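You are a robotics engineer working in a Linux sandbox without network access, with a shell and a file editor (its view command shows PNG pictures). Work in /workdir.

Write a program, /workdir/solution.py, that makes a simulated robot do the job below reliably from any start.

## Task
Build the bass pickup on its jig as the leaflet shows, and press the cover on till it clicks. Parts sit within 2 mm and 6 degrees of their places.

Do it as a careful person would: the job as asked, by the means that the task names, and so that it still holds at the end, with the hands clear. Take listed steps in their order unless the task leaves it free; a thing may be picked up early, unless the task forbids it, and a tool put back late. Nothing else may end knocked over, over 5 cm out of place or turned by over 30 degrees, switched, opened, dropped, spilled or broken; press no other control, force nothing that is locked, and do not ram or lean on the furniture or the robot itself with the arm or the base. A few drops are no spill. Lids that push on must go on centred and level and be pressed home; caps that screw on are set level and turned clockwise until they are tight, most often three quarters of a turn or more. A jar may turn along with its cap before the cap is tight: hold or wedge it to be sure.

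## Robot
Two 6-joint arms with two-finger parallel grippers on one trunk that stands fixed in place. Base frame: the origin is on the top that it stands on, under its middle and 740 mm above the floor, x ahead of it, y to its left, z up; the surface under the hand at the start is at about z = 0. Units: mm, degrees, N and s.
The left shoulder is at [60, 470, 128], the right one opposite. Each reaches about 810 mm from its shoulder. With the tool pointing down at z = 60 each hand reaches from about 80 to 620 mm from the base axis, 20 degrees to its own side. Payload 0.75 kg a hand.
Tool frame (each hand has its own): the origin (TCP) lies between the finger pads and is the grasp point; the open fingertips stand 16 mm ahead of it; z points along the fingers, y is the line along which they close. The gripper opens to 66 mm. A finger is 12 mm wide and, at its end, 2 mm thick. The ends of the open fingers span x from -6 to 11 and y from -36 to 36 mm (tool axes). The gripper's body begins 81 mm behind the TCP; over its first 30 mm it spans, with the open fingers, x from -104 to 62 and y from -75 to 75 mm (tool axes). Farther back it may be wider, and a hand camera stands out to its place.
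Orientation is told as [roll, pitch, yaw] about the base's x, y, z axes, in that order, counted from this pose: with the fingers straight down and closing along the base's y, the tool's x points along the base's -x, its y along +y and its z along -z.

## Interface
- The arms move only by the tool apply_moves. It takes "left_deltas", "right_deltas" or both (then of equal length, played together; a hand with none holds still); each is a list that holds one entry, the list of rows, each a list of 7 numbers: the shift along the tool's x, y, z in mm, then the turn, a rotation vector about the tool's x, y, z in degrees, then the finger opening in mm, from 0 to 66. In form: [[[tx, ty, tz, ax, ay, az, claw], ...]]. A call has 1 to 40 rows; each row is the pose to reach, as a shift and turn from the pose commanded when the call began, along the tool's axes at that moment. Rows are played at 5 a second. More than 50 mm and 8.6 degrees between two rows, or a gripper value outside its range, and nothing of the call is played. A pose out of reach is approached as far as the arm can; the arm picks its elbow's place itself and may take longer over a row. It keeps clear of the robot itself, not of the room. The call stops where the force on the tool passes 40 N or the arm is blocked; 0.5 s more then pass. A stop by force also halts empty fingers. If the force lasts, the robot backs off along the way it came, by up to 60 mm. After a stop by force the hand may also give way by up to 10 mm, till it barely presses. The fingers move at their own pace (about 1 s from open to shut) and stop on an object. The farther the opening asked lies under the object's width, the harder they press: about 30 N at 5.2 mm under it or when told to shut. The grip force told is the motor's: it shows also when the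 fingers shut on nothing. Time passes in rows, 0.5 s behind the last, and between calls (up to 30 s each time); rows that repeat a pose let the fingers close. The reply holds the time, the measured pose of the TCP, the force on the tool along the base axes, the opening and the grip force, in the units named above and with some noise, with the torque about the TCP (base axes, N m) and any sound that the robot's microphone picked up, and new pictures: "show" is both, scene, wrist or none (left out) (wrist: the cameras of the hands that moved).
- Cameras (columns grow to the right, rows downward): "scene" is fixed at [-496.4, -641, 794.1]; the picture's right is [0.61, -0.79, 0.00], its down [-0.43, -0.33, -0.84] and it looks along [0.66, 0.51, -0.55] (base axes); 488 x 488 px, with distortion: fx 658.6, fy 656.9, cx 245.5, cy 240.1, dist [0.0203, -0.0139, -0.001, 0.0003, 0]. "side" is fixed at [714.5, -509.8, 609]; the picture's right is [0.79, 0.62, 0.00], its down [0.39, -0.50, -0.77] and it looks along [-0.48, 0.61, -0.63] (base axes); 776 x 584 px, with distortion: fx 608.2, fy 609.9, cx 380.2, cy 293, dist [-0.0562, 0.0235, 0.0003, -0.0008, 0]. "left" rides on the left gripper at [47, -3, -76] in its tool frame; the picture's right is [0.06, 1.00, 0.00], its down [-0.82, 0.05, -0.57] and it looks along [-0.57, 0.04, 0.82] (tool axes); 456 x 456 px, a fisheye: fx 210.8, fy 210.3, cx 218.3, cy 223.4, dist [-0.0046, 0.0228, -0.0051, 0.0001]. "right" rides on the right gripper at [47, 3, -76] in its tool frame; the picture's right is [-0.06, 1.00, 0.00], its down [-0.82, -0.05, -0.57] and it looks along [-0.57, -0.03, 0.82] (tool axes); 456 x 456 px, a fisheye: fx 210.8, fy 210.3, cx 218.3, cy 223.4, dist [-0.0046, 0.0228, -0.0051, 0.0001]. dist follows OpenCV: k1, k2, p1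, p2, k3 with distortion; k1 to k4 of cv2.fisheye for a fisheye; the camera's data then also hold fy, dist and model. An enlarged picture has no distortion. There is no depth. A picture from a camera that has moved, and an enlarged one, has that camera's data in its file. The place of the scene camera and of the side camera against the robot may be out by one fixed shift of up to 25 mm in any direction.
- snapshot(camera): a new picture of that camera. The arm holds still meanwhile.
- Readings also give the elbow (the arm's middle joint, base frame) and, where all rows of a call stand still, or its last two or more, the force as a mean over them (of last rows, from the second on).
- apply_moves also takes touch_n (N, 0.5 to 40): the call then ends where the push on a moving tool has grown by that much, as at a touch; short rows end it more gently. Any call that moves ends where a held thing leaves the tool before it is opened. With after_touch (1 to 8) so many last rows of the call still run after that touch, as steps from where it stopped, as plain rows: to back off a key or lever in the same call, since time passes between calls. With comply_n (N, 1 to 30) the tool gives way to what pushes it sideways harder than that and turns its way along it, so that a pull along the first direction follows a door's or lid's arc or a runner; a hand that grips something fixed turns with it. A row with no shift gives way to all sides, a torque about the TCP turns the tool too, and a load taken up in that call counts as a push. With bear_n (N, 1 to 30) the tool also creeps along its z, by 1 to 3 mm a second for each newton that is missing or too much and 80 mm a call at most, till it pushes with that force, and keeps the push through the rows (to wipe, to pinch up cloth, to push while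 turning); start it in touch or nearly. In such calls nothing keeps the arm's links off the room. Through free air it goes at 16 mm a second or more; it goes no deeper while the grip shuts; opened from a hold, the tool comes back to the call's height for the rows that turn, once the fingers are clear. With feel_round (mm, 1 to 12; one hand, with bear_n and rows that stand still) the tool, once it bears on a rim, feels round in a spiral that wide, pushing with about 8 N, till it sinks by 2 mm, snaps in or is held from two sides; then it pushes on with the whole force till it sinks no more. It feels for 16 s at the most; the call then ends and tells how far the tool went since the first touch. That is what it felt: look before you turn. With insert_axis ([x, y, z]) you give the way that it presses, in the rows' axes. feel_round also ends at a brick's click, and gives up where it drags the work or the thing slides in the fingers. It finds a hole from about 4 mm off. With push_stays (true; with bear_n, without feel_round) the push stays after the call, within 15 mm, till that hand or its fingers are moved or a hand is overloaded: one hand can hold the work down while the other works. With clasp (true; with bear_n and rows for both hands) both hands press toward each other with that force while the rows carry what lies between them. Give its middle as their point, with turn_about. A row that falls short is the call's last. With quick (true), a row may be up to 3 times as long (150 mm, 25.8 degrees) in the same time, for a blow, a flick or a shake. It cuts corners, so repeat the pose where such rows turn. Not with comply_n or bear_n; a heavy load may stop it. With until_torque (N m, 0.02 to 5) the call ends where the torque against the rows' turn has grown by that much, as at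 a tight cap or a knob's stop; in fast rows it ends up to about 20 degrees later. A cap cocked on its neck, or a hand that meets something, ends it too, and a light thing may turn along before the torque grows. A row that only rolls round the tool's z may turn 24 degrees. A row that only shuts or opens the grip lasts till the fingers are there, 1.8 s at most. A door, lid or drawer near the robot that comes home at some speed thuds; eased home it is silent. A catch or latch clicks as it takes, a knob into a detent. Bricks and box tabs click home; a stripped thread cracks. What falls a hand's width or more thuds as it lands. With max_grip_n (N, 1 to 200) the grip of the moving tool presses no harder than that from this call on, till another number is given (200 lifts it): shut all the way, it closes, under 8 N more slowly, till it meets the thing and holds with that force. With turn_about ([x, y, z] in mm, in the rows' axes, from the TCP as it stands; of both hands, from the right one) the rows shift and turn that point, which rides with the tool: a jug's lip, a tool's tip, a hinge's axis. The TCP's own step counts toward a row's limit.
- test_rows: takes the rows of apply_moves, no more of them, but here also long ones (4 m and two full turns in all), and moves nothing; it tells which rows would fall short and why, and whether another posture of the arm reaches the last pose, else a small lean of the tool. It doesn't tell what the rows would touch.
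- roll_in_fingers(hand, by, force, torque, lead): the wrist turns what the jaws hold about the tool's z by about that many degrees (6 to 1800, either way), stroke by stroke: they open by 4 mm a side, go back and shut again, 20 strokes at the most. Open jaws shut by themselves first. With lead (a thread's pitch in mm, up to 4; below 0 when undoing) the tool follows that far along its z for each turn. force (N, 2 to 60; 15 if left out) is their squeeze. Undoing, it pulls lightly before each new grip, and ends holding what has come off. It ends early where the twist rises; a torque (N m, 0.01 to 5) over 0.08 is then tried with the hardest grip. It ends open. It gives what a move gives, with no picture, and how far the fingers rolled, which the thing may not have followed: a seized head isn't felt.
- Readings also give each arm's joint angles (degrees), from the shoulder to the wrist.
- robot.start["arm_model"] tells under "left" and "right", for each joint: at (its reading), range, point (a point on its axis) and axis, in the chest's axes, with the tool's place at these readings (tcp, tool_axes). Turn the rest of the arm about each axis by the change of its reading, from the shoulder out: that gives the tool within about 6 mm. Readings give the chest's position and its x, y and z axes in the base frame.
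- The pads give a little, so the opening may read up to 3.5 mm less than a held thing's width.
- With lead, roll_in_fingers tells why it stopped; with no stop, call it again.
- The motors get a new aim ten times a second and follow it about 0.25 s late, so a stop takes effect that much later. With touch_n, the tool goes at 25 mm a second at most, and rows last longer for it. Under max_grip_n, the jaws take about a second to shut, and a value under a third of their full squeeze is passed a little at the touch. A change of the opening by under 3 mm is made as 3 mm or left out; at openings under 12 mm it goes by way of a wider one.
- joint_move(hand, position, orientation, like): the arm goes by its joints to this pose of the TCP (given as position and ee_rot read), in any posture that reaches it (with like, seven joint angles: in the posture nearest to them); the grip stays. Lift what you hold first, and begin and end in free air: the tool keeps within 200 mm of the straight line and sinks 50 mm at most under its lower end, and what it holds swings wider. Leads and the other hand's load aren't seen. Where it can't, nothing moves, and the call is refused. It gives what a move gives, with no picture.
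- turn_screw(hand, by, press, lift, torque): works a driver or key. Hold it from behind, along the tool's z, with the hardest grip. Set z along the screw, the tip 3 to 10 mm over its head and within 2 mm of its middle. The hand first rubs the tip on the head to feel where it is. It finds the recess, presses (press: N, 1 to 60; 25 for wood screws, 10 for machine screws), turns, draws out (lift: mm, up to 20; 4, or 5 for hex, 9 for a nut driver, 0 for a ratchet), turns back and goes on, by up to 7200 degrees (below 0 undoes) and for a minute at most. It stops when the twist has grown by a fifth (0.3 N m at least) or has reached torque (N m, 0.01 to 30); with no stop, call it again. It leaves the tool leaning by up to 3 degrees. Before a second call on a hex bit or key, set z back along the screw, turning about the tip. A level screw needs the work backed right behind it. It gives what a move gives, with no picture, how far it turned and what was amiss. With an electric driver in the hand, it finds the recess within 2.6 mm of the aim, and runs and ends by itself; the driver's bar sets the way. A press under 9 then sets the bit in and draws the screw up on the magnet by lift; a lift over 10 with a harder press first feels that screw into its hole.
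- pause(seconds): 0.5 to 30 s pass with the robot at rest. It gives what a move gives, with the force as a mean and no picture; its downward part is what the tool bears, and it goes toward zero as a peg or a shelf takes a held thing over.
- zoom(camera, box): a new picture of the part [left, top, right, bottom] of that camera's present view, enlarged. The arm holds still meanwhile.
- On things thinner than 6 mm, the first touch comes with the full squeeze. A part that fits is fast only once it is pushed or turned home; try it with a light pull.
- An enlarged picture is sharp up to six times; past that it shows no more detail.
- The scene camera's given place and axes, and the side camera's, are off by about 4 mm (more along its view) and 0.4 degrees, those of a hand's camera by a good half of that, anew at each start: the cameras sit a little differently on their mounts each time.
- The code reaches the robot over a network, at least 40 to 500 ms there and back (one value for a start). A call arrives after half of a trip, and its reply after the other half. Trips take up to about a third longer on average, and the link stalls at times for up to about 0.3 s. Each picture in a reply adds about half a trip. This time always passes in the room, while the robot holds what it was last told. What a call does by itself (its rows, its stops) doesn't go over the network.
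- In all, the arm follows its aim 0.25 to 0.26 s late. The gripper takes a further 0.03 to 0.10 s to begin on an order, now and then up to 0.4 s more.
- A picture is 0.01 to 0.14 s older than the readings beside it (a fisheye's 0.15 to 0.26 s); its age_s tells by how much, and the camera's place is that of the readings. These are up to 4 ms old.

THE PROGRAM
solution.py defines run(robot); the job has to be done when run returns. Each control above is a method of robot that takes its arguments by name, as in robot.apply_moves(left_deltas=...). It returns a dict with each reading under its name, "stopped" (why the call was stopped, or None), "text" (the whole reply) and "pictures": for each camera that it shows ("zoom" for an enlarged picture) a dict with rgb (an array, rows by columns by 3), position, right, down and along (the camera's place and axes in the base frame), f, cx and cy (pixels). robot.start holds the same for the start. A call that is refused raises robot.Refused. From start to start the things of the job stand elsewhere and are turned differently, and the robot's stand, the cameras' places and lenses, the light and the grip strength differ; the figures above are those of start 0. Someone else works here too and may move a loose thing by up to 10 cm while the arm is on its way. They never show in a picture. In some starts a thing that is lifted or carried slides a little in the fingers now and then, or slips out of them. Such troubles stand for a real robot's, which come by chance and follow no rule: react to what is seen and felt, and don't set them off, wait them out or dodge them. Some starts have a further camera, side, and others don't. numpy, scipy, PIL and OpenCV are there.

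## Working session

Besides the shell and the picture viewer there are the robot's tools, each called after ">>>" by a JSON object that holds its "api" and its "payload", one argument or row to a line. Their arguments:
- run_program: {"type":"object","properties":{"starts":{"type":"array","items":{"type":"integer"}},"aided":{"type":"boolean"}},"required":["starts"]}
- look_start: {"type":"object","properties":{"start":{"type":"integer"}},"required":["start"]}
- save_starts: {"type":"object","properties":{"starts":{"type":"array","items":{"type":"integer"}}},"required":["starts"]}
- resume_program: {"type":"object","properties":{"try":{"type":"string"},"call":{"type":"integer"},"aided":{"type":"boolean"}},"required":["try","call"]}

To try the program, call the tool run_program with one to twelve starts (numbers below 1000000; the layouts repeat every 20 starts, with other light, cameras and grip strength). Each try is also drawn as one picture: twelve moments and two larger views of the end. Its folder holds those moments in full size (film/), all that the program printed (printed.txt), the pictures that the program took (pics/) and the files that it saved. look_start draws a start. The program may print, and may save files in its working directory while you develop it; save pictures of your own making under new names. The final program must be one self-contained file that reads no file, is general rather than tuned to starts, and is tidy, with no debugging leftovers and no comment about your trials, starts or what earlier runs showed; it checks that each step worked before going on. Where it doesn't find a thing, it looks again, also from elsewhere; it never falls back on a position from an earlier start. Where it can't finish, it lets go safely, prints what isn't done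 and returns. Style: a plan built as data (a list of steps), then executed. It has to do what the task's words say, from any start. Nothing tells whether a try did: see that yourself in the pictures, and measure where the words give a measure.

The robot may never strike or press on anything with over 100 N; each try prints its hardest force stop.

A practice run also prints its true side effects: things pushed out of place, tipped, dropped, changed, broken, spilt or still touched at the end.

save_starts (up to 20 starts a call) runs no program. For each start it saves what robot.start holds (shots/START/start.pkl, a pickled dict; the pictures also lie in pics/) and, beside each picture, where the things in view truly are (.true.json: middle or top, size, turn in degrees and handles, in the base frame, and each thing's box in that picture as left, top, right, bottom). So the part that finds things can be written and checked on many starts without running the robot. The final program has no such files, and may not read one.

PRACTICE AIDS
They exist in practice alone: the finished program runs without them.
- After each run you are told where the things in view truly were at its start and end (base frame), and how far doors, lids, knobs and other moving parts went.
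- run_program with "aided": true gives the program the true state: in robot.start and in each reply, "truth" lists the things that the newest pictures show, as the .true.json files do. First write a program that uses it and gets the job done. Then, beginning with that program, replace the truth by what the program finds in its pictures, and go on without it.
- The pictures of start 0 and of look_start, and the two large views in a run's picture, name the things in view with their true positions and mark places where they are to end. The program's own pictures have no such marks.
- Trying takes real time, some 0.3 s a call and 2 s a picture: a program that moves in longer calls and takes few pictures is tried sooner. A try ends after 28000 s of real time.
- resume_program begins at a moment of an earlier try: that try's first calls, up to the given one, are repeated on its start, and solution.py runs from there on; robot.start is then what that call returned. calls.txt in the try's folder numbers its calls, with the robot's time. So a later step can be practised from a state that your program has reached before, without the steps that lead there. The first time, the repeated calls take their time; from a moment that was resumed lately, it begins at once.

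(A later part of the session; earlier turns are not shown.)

View /workdir/v/a.png

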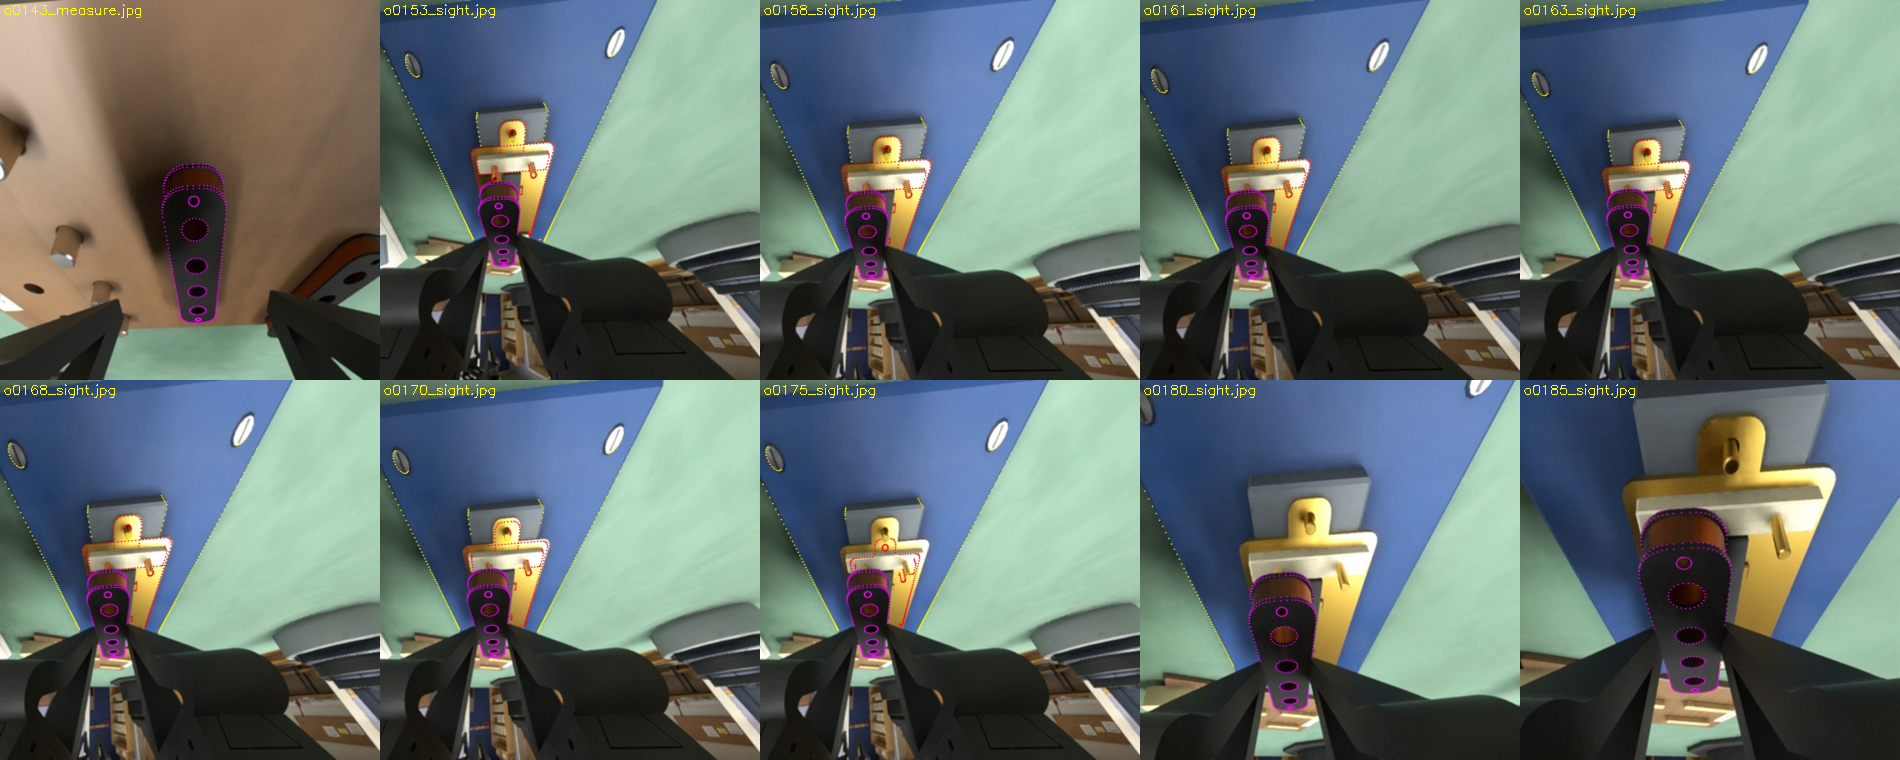

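```bash
cd /workdir && ls && wc -l src/*.py && cat build.py && cat src/a_geometry.py src/b_shapes.py
```

```text
__pycache__
an1.py
an2.py
an2.txt
an3.py
an4.py
an5.py
an6.py
an7.py
build.py
cal_008_start16_left.pkl
cal_008_start16_right.pkl
cal_008_start1_left.pkl
cal_008_start1_right.pkl
cam.py
dev.py
devrun.py
fit.py
fits.pkl
geo.py
kin.py
lay.py
main.py
mont.py
pics
plot.py
replay.py
runs
shots
solution.py
src
start0
v
   79 src/a_geometry.py
  178 src/b_shapes.py
  166 src/c_vision.py
  209 src/d_arm.py
   30 src/e_finding.py
  136 src/f_bench.py
  100 src/g_calibration.py
   17 src/h_survey.py
   77 src/i_handling.py
   87 src/j_seating.py
 1079 total
import glob
parts=[open(f).read().strip('\n') for f in sorted(glob.glob('/workdir/src/*.py'))]
open('/workdir/main.py','w').write('\n\n\n'.join(parts)+'\n')
"""Builds the bass pickup on its jig and presses the cover on.

Every part is found with the hand cameras by fitting a model of its edges.  The arms
are calibrated on the jig first.  A part is steered onto its seat by pictures that
show both the part and the seat, and it is looked at again once the hand has let go.
Lengths are in mm; poses are 4 x 4 matrices in the base frame.
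"""
import itertools
from dataclasses import dataclass

import cv2
import numpy as np
from scipy.optimize import least_squares
from scipy.spatial.transform import Rotation

DEG = np.pi / 180
UP = np.array([0., 0., 1.])
QUADRANTS = ((1, 1), (-1, 1), (-1, -1), (1, -1))


class Setback(Exception):
    """Something did not go as meant; the step may be tried again."""


# ---------------------------------------------------------------- poses

def pose(rotation=np.eye(3), position=(0, 0, 0)):
    matrix = np.eye(4)
    matrix[:3, :3], matrix[:3, 3] = rotation, position
    return matrix


def rot(vector):
    return cv2.Rodrigues(np.asarray(vector, float))[0]


def shift(x=0., y=0., z=0.):
    return pose(position=(x, y, z))


def turn(x=0., y=0., z=0.):
    """The turn by a rotation vector in degrees."""
    return pose(rot(np.array([x, y, z]) * DEG))


def twist(motion):
    """The pose given by a shift and a rotation vector in degrees."""
    return pose(rot(np.asarray(motion[3:]) * DEG), motion[:3])


def inv(matrix):
    return pose(matrix[:3, :3].T, -matrix[:3, :3].T @ matrix[:3, 3])


def delta(a, b):
    """The shift and the rotation vector that lead from a to b, in the axes of a."""
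    step = inv(a) @ b
    return np.r_[step[:3, 3], Rotation.from_matrix(step[:3, :3]).as_rotvec(degrees=True)]


def apply(matrix, points):
    return np.asarray(points, float) @ matrix[:3, :3].T + matrix[:3, 3]


def unit(vectors):
    return vectors / np.maximum(np.linalg.norm(vectors, axis=-1, keepdims=True), 1e-12)


def heading(matrix):
    return np.arctan2(matrix[1, 0], matrix[0, 0]) / DEG


def tilt(matrix):
    return np.arccos(np.clip(matrix[2, 2], -1, 1)) / DEG


def level(matrix, height=0.):
    """The pose with the same place and heading that lies flat at this height."""
    return shift(*matrix[:2, 3], height) @ turn(z=heading(matrix))
# ---------------------------------------------------------------- models of the things

def outline(a, b, radius, steps):
    """A rectangle with half sides a and b and rounded corners."""
    corners = []
    for k, (sx, sy) in enumerate(QUADRANTS):
        angle = (90 * k + np.linspace(0, 90, steps + 1)) * DEG
        corners.append(np.c_[sx * (a - radius) + radius * np.cos(angle),
                             sy * (b - radius) + radius * np.sin(angle)])
    return np.vstack(corners)


def circle(radius):
    angle = np.arange(24) * 15 * DEG
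    return radius * np.c_[np.cos(angle), np.sin(angle)]


class Shape:
    """Convex solids, with points sampled along the edges that may show in a picture."""

    def __init__(self):
        self.lines, self.solids = [], []

    def add_edges(self, starts, ends, face_a, face_b, crease, weight):
        count = len(starts)
        self.lines.append(np.c_[
            starts, ends, np.broadcast_to(face_a, (count, 3)), np.broadcast_to(face_b, (count, 3)),
            np.broadcast_to(crease, count), np.broadcast_to(weight, count)])

    def loft(self, rings, weight=1., sharp=.6, foot=1.):
        """A solid through rings of points; foot scales the weight of the first ring."""
        rings = np.array(rings, float)
        following = np.roll(rings, -1, 1)
        sides = unit(np.cross(following[:-1] - rings[:-1], rings[1:] - rings[:-1]))
        cap = np.ones((1, rings.shape[1], 1))
        faces = np.concatenate([-cap * UP, sides, cap * UP])
        for i, ring in enumerate(rings):
            self.add_edges(ring, following[i], faces[i], faces[i + 1],
                           (faces[i] * faces[i + 1]).sum(1) < sharp, weight * (1 if i else foot))
        for i, side in enumerate(sides):
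            before = np.roll(side, 1, 0)
            self.add_edges(rings[i], rings[i + 1], side, before, (side * before).sum(1) < sharp, weight)
        normals = np.vstack([sides.reshape(-1, 3), UP, -UP])
        anchors = np.vstack([rings[:-1].reshape(-1, 3), rings[-1, 0], rings[0, 0]])
        self.solids.append(np.c_[normals, (normals * anchors).sum(1)])
        return self

    def prism(self, levels, at=(0, 0), **style):
        return self.loft([np.c_[ring + at, np.full(len(ring), z)] for z, ring in levels], **style)

    def slab(self, a, b, radius, low, high, at=(0, 0), **style):
        ring = outline(a, b, radius, 6)
        return self.prism([(low, ring), (high, ring)], at, **style)

    def block(self, a, b, low, high, chamfer, at=(0, 0), **style):
        outer, inner = outline(a, b, chamfer, 1), outline(a - chamfer, b - chamfer, .01, 1)
        return self.prism([(low, inner), (low + chamfer, outer), (high - chamfer, outer),
                           (high, inner)], at, **style)

    def rod(self, radius, low, high, chamfer, at=(0, 0), **style):
        outer, inner = circle(radius), circle(radius - chamfer)
        return self.prism([(low, inner), (low + chamfer, outer), (high - chamfer, outer),
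                           (high, inner)], at, **style)

    def hole(self, radius, z, at, weight=1., facing=1):
        ring = np.c_[circle(radius) + at, np.full(24, z)]
        self.add_edges(ring, np.roll(ring, -1, 0), UP * facing, UP * facing, True, weight)
        return self

    def sampled(self, spacing=2.):
        lines = np.vstack(self.lines)
        length = np.linalg.norm(lines[:, 3:6] - lines[:, :3], axis=1)
        count = np.ceil(length / spacing).astype(int) * (length > .05) * (lines[:, 13] > 0)
        i = np.repeat(np.arange(len(lines)), count)
        share = (np.arange(len(i)) - np.repeat(np.cumsum(count) - count, count) + .5) / count[i]
        run = lines[i, 3:6] - lines[i, :3]
        self.points, self.directions = lines[i, :3] + share[:, None] * run, unit(run)
        self.face_a, self.face_b, self.crease = lines[i, 6:9], lines[i, 9:12], lines[i, 12] > 0
        self.weights = lines[i, 13] * length[i] / count[i]
        return self

    def hides(self, eye, points, margin=-.1):
        """Which points the solids, grown by the margin, hide from the eye."""
        hidden = np.zeros(len(points), bool)
        for planes in self.solids:
            near = points @ planes[:, :3].T - planes[:, 3] - margin
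            far = planes[:, :3] @ eye - planes[:, 3] - margin
            with np.errstate(all='ignore'):
                crossing = near / (near - far)
            enter = np.where(near > 0, np.where(far > 0, 2, crossing), 0).max(1)
            leave = np.where((near <= 0) & (far > 0), crossing, 1).min(1)
            hidden |= enter < leave
        return hidden

    def seen_from(self, eye):
        """The samples on silhouettes and creases that the shape does not hide itself."""
        front_a = ((eye - self.points) * self.face_a).sum(1) > 0
        front_b = ((eye - self.points) * self.face_b).sum(1) > 0
        i = np.flatnonzero((front_a != front_b) | (front_a & self.crease))
        return i[~self.hides(eye, self.points[i])]


POLE_SLOTS = (-28.5, -9.5, 9.5, 28.5)
COIL_ROWS = (11.5, -11.5)


def jig_shape():
    shape = Shape().block(85, 55, 0, 16, 2.25, foot=0).block(59.8, 18.9, 14, 26, 1.15, foot=0)
    for sx in (1, -1):
        shape.rod(1.5, 25, 33.6, .35, (sx * 52, 0), weight=2)
    for sx, sy in QUADRANTS:
        shape.rod(2.72, 15, 17, .2, (sx * 74.1, sy * 44.1))
    return shape.sampled()


def plate_shape():
    shape = Shape().slab(47, 25.5, 4.2, 0, 2, foot=0)
    for sx in (1, -1):
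        shape.slab(8.3, 7, 4.2, 0, 2, (sx * 48.7, 0), foot=0).hole(1.9, 2, (sx * 52, 0), weight=2)
        shape.block(4, 21.9, 1, 8.25, .55, (sx * 39.5, 0), foot=0)
    for sx, sy in QUADRANTS:
        shape.rod(1.45, 7, 20, .35, (sx * 39.5, sy * 11.5), weight=2)
        shape.block(3, 1, 1, 4.65, .3, (sx * 19, sy * 7.4), foot=0)
    return shape.sampled()


def coil_shape():
    shape = Shape().slab(43.5, 11, 8.15, 0, 1.5).slab(43.5, 11, 8.15, 11.5, 13)
    shape.slab(42.5, 10, 8.15, 1.5, 11.5, weight=0)
    for z, facing in ((13, 1), (0, -1)):
        for x in POLE_SLOTS:
            shape.hole(4.9, z, (x, 0), facing=facing)
        for x in (39.5, -39.5):
            shape.hole(1.7, z, (x, 0), facing=facing)
    return shape.sampled()


def cover_shape():
    shape = Shape().slab(47, 25.5, 4.2, 0, 22)
    for at in itertools.product(POLE_SLOTS, COIL_ROWS):
        shape.hole(5.15, 22, at)
    return shape.sampled()


def finger_shape(opening):
    """The fingers in the tool frame; only the edges near the tips are sampled."""
    shape = Shape()
    sections = ((-80, -35, 22, 8, 30), (-40, -21.8, 20.5, 5.64, 23.2),
                (-25, -16.3, 17.3, 4.1, 17.35), (16, -1.23, 8.62, -.11, 1.41))
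    for side, k in itertools.product((1, -1), range(3)):
        rings = []
        for z, x0, x1, inner, outer in sections[k:k + 2]:
            y0, y1 = sorted((side * (opening / 2 + inner), side * (opening / 2 + outer)))
            rings.append([(x1, y1, z), (x0, y1, z), (x0, y0, z), (x1, y0, z)])
        shape.loft(rings, weight=k == 2, sharp=-2, foot=0)
    return shape.sampled(1.)


@dataclass(frozen=True, eq=False)
class Kind:
    """A sort of thing.  Its frame lies in the middle of its underside, x along its length."""
    name: str
    size: tuple
    shape: Shape
    grip_height: float = 0.   # where the fingertips take it, above its underside
    entry: float = 0.         # how far above its seat it meets what guides it
    release: float = 0.       # how far above its seat it is let go
    play: float = 0.          # how far off it may come down and still slip in


JIG = Kind('jig', (170, 110, 26), jig_shape())
BLOCK = Kind('pole block', (220, 150, 14), Shape().block(110, 75, 0, 14, .5, foot=0).sampled(4))
BOARD = Kind('shell board', (220, 140, 8), Shape().block(110, 70, 0, 8, .5, foot=0).sampled(4))
PLATE = Kind('baseplate', (114, 51, 20), plate_shape(), -3.5, 7.6, 1., .6)
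BAR = Kind('ferrite bar', (68, 12, 6), Shape().block(34, 6, 0, 6, .45).sampled(), 1.5, 2.65, 0., .8)
COIL = Kind('coil', (87, 22, 13), coil_shape(), 7.5, 11.75, 7.5, .5)
POLE = Kind('pole', (9.5, 9.5, 23), Shape().rod(4.75, 0, 23, .77, sharp=.8).sampled(1), 15., 19.25, 12., .7)
COVER = Kind('cover', (94, 51, 22), cover_shape(), 8., 19.25, 5., .7)
```

```bash
cd /workdir && cat src/c_vision.py src/d_arm.py
```

```text
# ---------------------------------------------------------------- pictures and edge fitting

class View:
    """A picture with its lens and the pose of its camera."""

    def __init__(self, picture):
        self.rgb = picture['rgb']
        self.size = np.array(self.rgb.shape[1::-1])
        self.focal = np.array([picture['f'], picture.get('fy', picture['f'])])
        self.centre = np.array([picture['cx'], picture['cy']])
        self.fisheye = picture['dist'] if picture.get('model') == 'fisheye' else None
        axes = np.array([picture['right'], picture['down'], picture['along']]).T
        self.pose = pose(Rotation.from_matrix(axes).as_matrix(), picture['position'])
        self.image = cv2.GaussianBlur(np.sqrt(self.rgb.astype(np.float32) + 8) * 16, (0, 0), .7)
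        self.blockers = []  # (shape, pose in the camera's frame) of the hand and what it holds

    def project(self, points):
        """The pixels of points given in the camera's frame."""
        if self.fisheye is None:
            return points[..., :2] / np.maximum(points[..., 2:], 1e-3) * self.focal + self.centre
        radius = np.hypot(points[..., 0], points[..., 1]) + 1e-12
        angle = np.arctan2(radius, points[..., 2])
        bent = angle * np.polyval([*self.fisheye[::-1], 1], angle ** 2)
        return points[..., :2] * (bent / radius)[..., None] * self.focal + self.centre

    def shows(self, points, others=()):
        """Which points (camera's frame) lie in the picture, hidden by nothing that is known."""
        pixels = self.project(points)
        clear = (pixels > 3).all(1) & (pixels < self.size - 4).all(1)
        clear &= points[:, 2] > .45 * np.linalg.norm(points, axis=1)
        placed = [(shape, inv(self.pose) @ at, .25) for shape, at in others]
        for shape, at, margin in placed + [(shape, at, 1.) for shape, at in self.blockers]:
            back = inv(at)
            clear[clear] = ~shape.hides(back[:3, 3], apply(back, points[clear]), margin)
        return clear

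    def edges(self, shape, at, others=()):
        """The visible samples of a shape: index, pixel, normal in the picture, pixels per mm."""
        local = inv(self.pose) @ at
        i = shape.seen_from(inv(local)[:3, 3])
        i = i[self.shows(apply(local, shape.points[i]), others)]
        points = apply(local, shape.points[i])
        pixels = self.project(points)
        along = unit(self.project(points + shape.directions[i] @ local[:3, :3].T * .1) - pixels)
        distance = points[:, 2] if self.fisheye is None else np.linalg.norm(points, axis=1)
        return i, pixels, np.c_[-along[:, 1], along[:, 0]], self.focal[0] / distance

    def slopes(self, points, frame):
        """How the pixels of points (base frame) move with a shift along each axis of a frame."""
        back = inv(self.pose)
        local = apply(back, points)
        pixels = self.project(local)
        return pixels, np.stack([(self.project(local + axis * .01) - pixels) * 100
                                 for axis in (back @ frame)[:3, :3].T], 1)


def sample(image, pixels):
    pixels = pixels.astype(np.float32)
    return cv2.remap(image, pixels[..., 0], pixels[..., 1], cv2.INTER_LINEAR,
                     borderMode=cv2.BORDER_REPLICATE)


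def edge_field(image, blur, floor=4.):
    """Edge strength, saturating, as a vector of twice the edge's angle."""
    gx, gy = cv2.Sobel(image, -1, 1, 0) / 8, cv2.Sobel(image, -1, 0, 1) / 8
    xx, yy, xy = (gx * gx).sum(2), (gy * gy).sum(2), (gx * gy).sum(2)
    field = np.dstack([xx - yy, 2 * xy]) / (xx + yy + floor ** 2)[..., None]
    return cv2.GaussianBlur(field, (0, 0), blur)


def doubled(normals):
    return np.c_[normals[:, 0] ** 2 - normals[:, 1] ** 2, 2 * normals[:, 0] * normals[:, 1]]


def match(view, shape, at, reach, others):
    """For each visible sample the picture's edge within reach mm, and how clear it is."""
    i, pixels, normals, scale = view.edges(shape, at, others)
    if not len(i):
        return None
    scale = np.median(scale)
    span = int(np.clip(round(reach * scale), 2, 40))
    steps = np.arange(-span - 2, span + 3)
    across = pixels[:, None] + steps[None, :, None] * normals[:, None]
    along = np.c_[normals[:, 1], -normals[:, 0]][:, None]
    strip = sum(sample(view.image, across + k * along) for k in (-1.2, 0, 1.2))
    slope = np.linalg.norm(strip[:, 2:] - strip[:, :-2], axis=2) / 6
    before, here, after = slope[:, :-2], slope[:, 1:-1], slope[:, 2:]
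    peak = (here >= before) & (here >= after)
    merit = peak * (np.minimum(here, 12) + .1 * here) * np.exp(-.5 * (steps[2:-2] / (.6 * span)) ** 2)
    best = np.arange(len(i)), merit.argmax(1)
    bend = np.minimum(before[best] - 2 * here[best] + after[best], -1e-6)
    offset = steps[2:-2][best[1]] + np.clip(.5 * (before[best] - after[best]) / bend, -.5, .5)
    clarity = peak[best] * here[best] ** 2 / (here[best] ** 2 + 9)
    return i, pixels + offset[:, None] * normals, normals, clarity, span, scale


def fit(views, shape, start, spread, reaches=(3, 1.5, .8, .5), others=(), frame=None):
    """Moves a shape onto the edges in the pictures.

    spread is how far the start may be off, along and about the axes of the frame (the
    shape's own by default).  Gives the pose and the share of its edges that were found.
    """
    frame = start if frame is None else frame
    mounted = inv(frame) @ start
    stiffness = 1 / np.maximum(spread, 1e-3) ** 2
    moved, quality = frame, 0.
    for reach in reaches:
        matches = [(view, match(view, shape, moved @ mounted, reach, others)) for view in views]
        matches = [(view, found) for view, found in matches if found]
        for _ in range(3):
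            normal, pull = np.diag(stiffness), -stiffness * delta(frame, moved)
            total, agreeing = 10., 0.
            for view, (i, targets, normals, clarity, span, scale) in matches:
                points = apply(mounted, shape.points[i])
                pixels, slopes = view.slopes(apply(moved, points), moved)
                errors = ((targets - pixels) * normals).sum(1)
                linear = (slopes * normals[:, None]).sum(2)
                jacobian = np.c_[linear, np.cross(points, linear) * DEG]
                weights = shape.weights[i] * clarity
                agreeing += weights @ (np.abs(errors) < max(.8, .25 * scale))
                total += shape.weights[i].sum()
                weights = weights / (1 + (errors / max(.5, span / 4)) ** 2)
                normal = normal + jacobian.T @ (jacobian * weights[:, None])
                pull = pull + jacobian.T @ (errors * weights)
            moved = moved @ twist(np.linalg.solve(normal, pull))
            quality = agreeing / total
    return moved @ mounted, quality


def hunt(view, shape, start, radius, turns=(0,), others=(), frame=None, axes=(0, 1, 5), count=3):
    """The poses near the start, on a grid of two shifts and a turn, that suit the picture best."""
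    frame = start if frame is None else frame
    spacing = max(radius / 10, .5)
    line = np.arange(-radius, radius + 1e-6, spacing)
    grid = np.array(list(itertools.product(line, line)))
    field, found = None, []
    for angle in turns:
        turned = frame @ twist(np.eye(6)[axes[2]] * angle) @ inv(frame) @ start
        i, _, normals, scale = view.edges(shape, turned, others)
        if len(i) < 8:
            continue
        if field is None:
            field = edge_field(view.image, max(.7 * spacing * np.median(scale), 1))
        pixels, slopes = view.slopes(apply(turned, shape.points[i]), frame)
        moved = pixels + np.einsum('ga,nap->gnp', grid, slopes[:, axes[:2]])
        merit = (sample(field, moved) * doubled(normals)).sum(2) @ shape.weights[i]
        merit = (merit / shape.weights[i].sum()).reshape(len(line), -1)
        for k in np.flatnonzero(merit >= cv2.dilate(merit, np.ones((3, 3)))):
            found.append((merit.flat[k], shift(*frame[:3, axes[:2]] @ grid[k]) @ turned))
    return [at for _, at in sorted(found, key=lambda item: -item[0])[:count]]


def best_fit(views, shape, starts, spread, **options):
    fits = [fit(views, shape, start, spread, **options) for start in starts]
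    return max(fits, key=lambda item: item[1], default=(None, 0.))


def top_view(view, image, height, region, scale):
    """The image as seen from straight above on a level plane, and where that is valid."""
    (x0, y0), (x1, y1) = region
    ys, xs = np.mgrid[y0:y1:1 / scale, x0:x1:1 / scale]
    points = apply(inv(view.pose), np.dstack([xs, ys, np.full(xs.shape, height)]))
    coarse = points[::8, ::8]
    valid = view.shows(coarse.reshape(-1, 3)).reshape(coarse.shape[:2]).astype(np.uint8)
    valid = cv2.erode(np.kron(valid, np.ones((8, 8), np.uint8)), np.ones((9, 9)))
    return sample(image, view.project(points)), valid[:xs.shape[0], :xs.shape[1]] > 0
# ---------------------------------------------------------------- the arms

JOINTS = [0, 1, 3, 4, 5, 6]                               # the readings that belong to real joints
SLACK = np.array([.33, .74, .38, .12, .08, .15]) * DEG    # how far friction holds each joint back
DOWN = pose(np.diag([-1., 1., -1.]))                      # the tool with its fingers straight down
TIP = np.array([3.7, 0, 16])                              # the middle between the fingertips
OPEN = 66.


def tool_pose(tip, yaw, lean=0.):
    """The tool with its fingertips at a point, leaning about the line along which they close."""
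    return shift(*tip) @ turn(z=yaw) @ turn(y=lean) @ DOWN @ shift(*-TIP)


class Chain:
    """The kinematics of one arm, from the model that the robot gives."""

    def __init__(self, start, hand):
        model = start['arm_model'][hand]
        chest = pose(np.array(start['chest axes']).T, start['chest position'])
        self.home = np.array(model['at'])[JOINTS] * DEG
        self.limits = np.array(model['range'])[JOINTS] * DEG
        self.points = apply(chest, np.array(model['point'])[JOINTS])
        self.axes = unit(np.array(model['axis'])[JOINTS] @ chest[:3, :3].T)
        tool_axes = Rotation.from_matrix(np.array(model['tool_axes']).T).as_matrix()
        self.tool = chest @ pose(tool_axes, model['tcp'])
        self.shoulder, elbow, wrist = self.points[[1, 2, 4]]
        self.wrist = apply(inv(self.tool), wrist)
        self.span = np.linalg.norm(elbow - self.shoulder) + np.linalg.norm(wrist - elbow)

    def links(self, angles):
        """The tool's pose, and a point on the axis and the axis of each joint."""
        rotation, offset, points, axes = np.eye(3), np.zeros(3), [], []
        for point, axis, angle in zip(self.points, self.axes, angles - self.home):
            points.append(rotation @ point + offset)
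            axes.append(rotation @ axis)
            rotation = rotation @ rot(axis * angle)
            offset = points[-1] - rotation @ point
        return pose(rotation, offset) @ self.tool, np.array(points), np.array(axes)

    def forward(self, angles):
        return self.links(angles)[0]

    def inverse(self, target, angles):
        """The joint angles near the given ones that reach a pose, or None."""
        for _ in range(30):
            tool, points, axes = self.links(angles)
            miss = delta(tool, target).reshape(2, 3) @ tool[:3, :3].T * [[1], [DEG]]
            jacobian = np.vstack([np.cross(axes, tool[:3, 3] - points).T, axes.T])
            step = np.linalg.lstsq(jacobian, miss.ravel(), rcond=None)[0]
            angles = angles + step / max(1, np.abs(step).max() / .4)
            if np.abs(step).max() < 1e-5:
                return angles
        return None

    def posture(self, target):
        """The joint angles that reach a pose with the elbow up and the forearm unturned, or None."""
        wrist = apply(target, self.wrist)
        if np.linalg.norm(wrist - self.shoulder) > self.span - 3:
            return None
        seed = np.array([0, 15, 70, 0, 85, 0]) * DEG
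        bearing = [np.arctan2(*(point - self.shoulder)[1::-1]) for point in (wrist, self.points[4])]
        seed[0] = self.home[0] + (bearing[0] - bearing[1]) * self.axes[0, 2]
        across = self.forward(seed)[:3, :3].T @ target[:3, 1]
        seed[5] = np.arctan2(-across[0], across[1]) * np.sign(self.axes[5] @ self.tool[:3, 2])
        angles = self.inverse(target, seed)
        if angles is not None:
            angles[5] = (angles[5] + np.pi) % (2 * np.pi) - np.pi
        return angles


class Arm:
    """One arm with its gripper and camera.  Poses are true ones, as far as calibration goes."""

    def __init__(self, robot, hand):
        self.robot, self.hand = robot, hand
        self.side = 1 if hand == 'left' else -1
        self.chain = Chain(robot.start, hand)
        self.offsets = np.zeros(6)                       # true joint angles less the read ones
        self.sag = np.array([0, -.6, 0, 0, 0, 0]) * DEG  # aim less reading, apart from friction
        self.opening = OPEN
        self.load = None                                 # the Thing in the fingers
        self.read(robot.start)
        self.aim = self.angles
        self.lens = View(robot.start['pictures'][hand])
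        self.told_mount = self.mount = inv(self.chain.forward(self.angles)) @ self.lens.pose

    @property
    def tool(self):
        return self.chain.forward(self.angles + self.offsets)

    @property
    def tip(self):
        return apply(self.tool, TIP)

    def read(self, reply):
        axes = Rotation.from_euler('xyz', reply[self.hand + '_ee_rot'], degrees=True).as_matrix()
        self.told = pose(axes, reply[self.hand + '_position']) @ DOWN
        rough = np.array(reply[self.hand + '_joint angles'])[JOINTS] * DEG
        exact = self.chain.inverse(self.told, rough)
        self.angles = rough if exact is None else exact
        self.width = reply[self.hand + '_gripper_width']
        self.force = np.array(reply[self.hand + '_force'])
        self.reply = reply

    def solve(self, target):
        """The motor angles for a true pose."""
        angles = self.chain.posture(target)
        if angles is None:
            raise Setback(f'the {self.hand} arm cannot reach far enough')
        return angles - self.offsets

    def play(self, aims, **options):
        """Sends joint aims as rows; gives the reason if the robot stopped on the way."""
        for first in range(0, len(aims), 40):
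            batch = aims[first:first + 40]
            origin = self.chain.forward(self.aim)
            rows = [[*map(float, delta(origin, self.chain.forward(aim))), float(self.opening)]
                    for aim in batch]
            self.read(self.robot.apply_moves(**{self.hand + '_deltas': [rows]}, **options))
            self.aim = batch[-1]
            if self.reply['stopped']:
                self.aim = self.angles + self.sag
                return self.reply['stopped']
        return None

    def jump(self, target):
        """Goes to a pose through free air by an absolute order, so that the aim is known again."""
        aim = self.solve(target) + self.sag
        goal = self.chain.forward(aim)
        orientation = Rotation.from_matrix((goal @ DOWN)[:3, :3]).as_euler('xyz', degrees=True)
        self.read(self.robot.joint_move(
            hand=self.hand, position=goal[:3, 3].tolist(), orientation=orientation.tolist(),
            like=np.insert(aim / DEG, 2, 0).tolist()))
        self.aim = aim

    def move(self, *targets, pace=30., free=True, **options):
        """Goes through poses at about pace mm a row, with an allowance for each joint's friction."""
        stations = [self.angles] + [self.solve(target) for target in targets]
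        aims = []
        for begin, end in zip(stations, stations[1:]):
            path = [self.chain.forward(angles) for angles in np.linspace(begin, end, 9)]
            steps = np.array([delta(a, b) for a, b in zip(path, path[1:])])
            longest = np.linalg.norm(steps.reshape(8, 2, 3), axis=2).max(0) * 8
            rows = int(max(longest[0] / pace, longest[1] / 6.5)) + 1
            shares = np.arange(1, rows + 1) / rows
            if end is stations[-1]:
                shares = np.r_[shares[:-1], 1 - np.array([.5, .2, .05, 0]) / rows]
            lead = SLACK * np.clip((end - begin) / (.12 * DEG), -1, 1)
            aims += list(begin + np.outer(shares, end - begin) + self.sag + lead)
        stopped = self.play(aims, **options)
        dbg2('move', self.hand, free, begin, end, self.angles, self.aim, self.sag)  #DBG
        if stopped and free:
            raise Setback(f'the {self.hand} arm was stopped: {stopped}')
        if free:
            sure = np.maximum(np.clip(np.abs(end - begin) / (.6 * DEG), .2, 1), [0, 0, 0, .5, .5, .5])
            self.sag = self.sag + .6 * sure * (end - self.angles)
        return stopped

    def settle(self, target, across=1., upward=1., tries=5, pace=10.):
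        """Goes to a pose and corrects until the readings put the fingertips there."""
        for _ in range(tries):
            self.move(target, pace=pace)
            miss = self.tip - apply(target, TIP)
            if np.hypot(*miss[:2]) < across and abs(miss[2]) < upward:
                return True
        return False

    def grip(self, opening, rows=4):
        self.opening = opening
        self.play([self.aim] * rows)

    def view(self, picture):
        """A View whose camera is where calibration puts it."""
        view = View(picture)
        angles = self.chain.inverse(view.pose @ inv(self.told_mount), self.angles)
        if angles is not None:
            self.angles = angles
        view.angles, view.tool = self.angles, self.tool
        view.pose = view.tool @ self.mount
        view.blockers = [(finger_shape(self.width), inv(self.mount))]
        return view

    def glance(self):
        return self.view(self.robot.snapshot(camera=self.hand)['pictures'][self.hand])

    def look(self, points, margin=8.):
        """An enlarged picture that takes in these points."""
        local = apply(inv(self.tool @ self.mount), np.atleast_2d(points))
        pixels = self.lens.project(local)
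        half = np.ptp(pixels, axis=0).max() / 2
        half = min(half + margin * self.lens.focal[0] / np.linalg.norm(local, axis=1).min(), 150)
        middle = (pixels.min(0) + pixels.max(0)) / 2
        middle = np.clip(middle, half + 20, self.lens.size - half - 20)
        box = np.r_[middle - half, middle + half].tolist()
        return self.view(self.robot.zoom(camera=self.hand, box=box)['pictures']['zoom'])

    def find_mount(self):
        """Learns how the camera really sits from where it sees the open fingers."""
        self.play([self.aim] * 2, show='wrist')
        view = View(self.reply['pictures'][self.hand])
        self.told_mount = inv(self.told) @ view.pose
        view.pose = self.told_mount
        fingers = finger_shape(self.width)
        starts = [at for depth in (-5, 0, 5)
                  for at in hunt(view, fingers, shift(*view.pose[:3, 2] * depth), 6, count=2)]
        at, quality = best_fit([view], fingers, starts, (5, 5, 5, .1, .1, .1), reaches=(2, 1.5, 1, .5))
        self.mount = inv(at) @ self.told_mount
        return quality > .6
```

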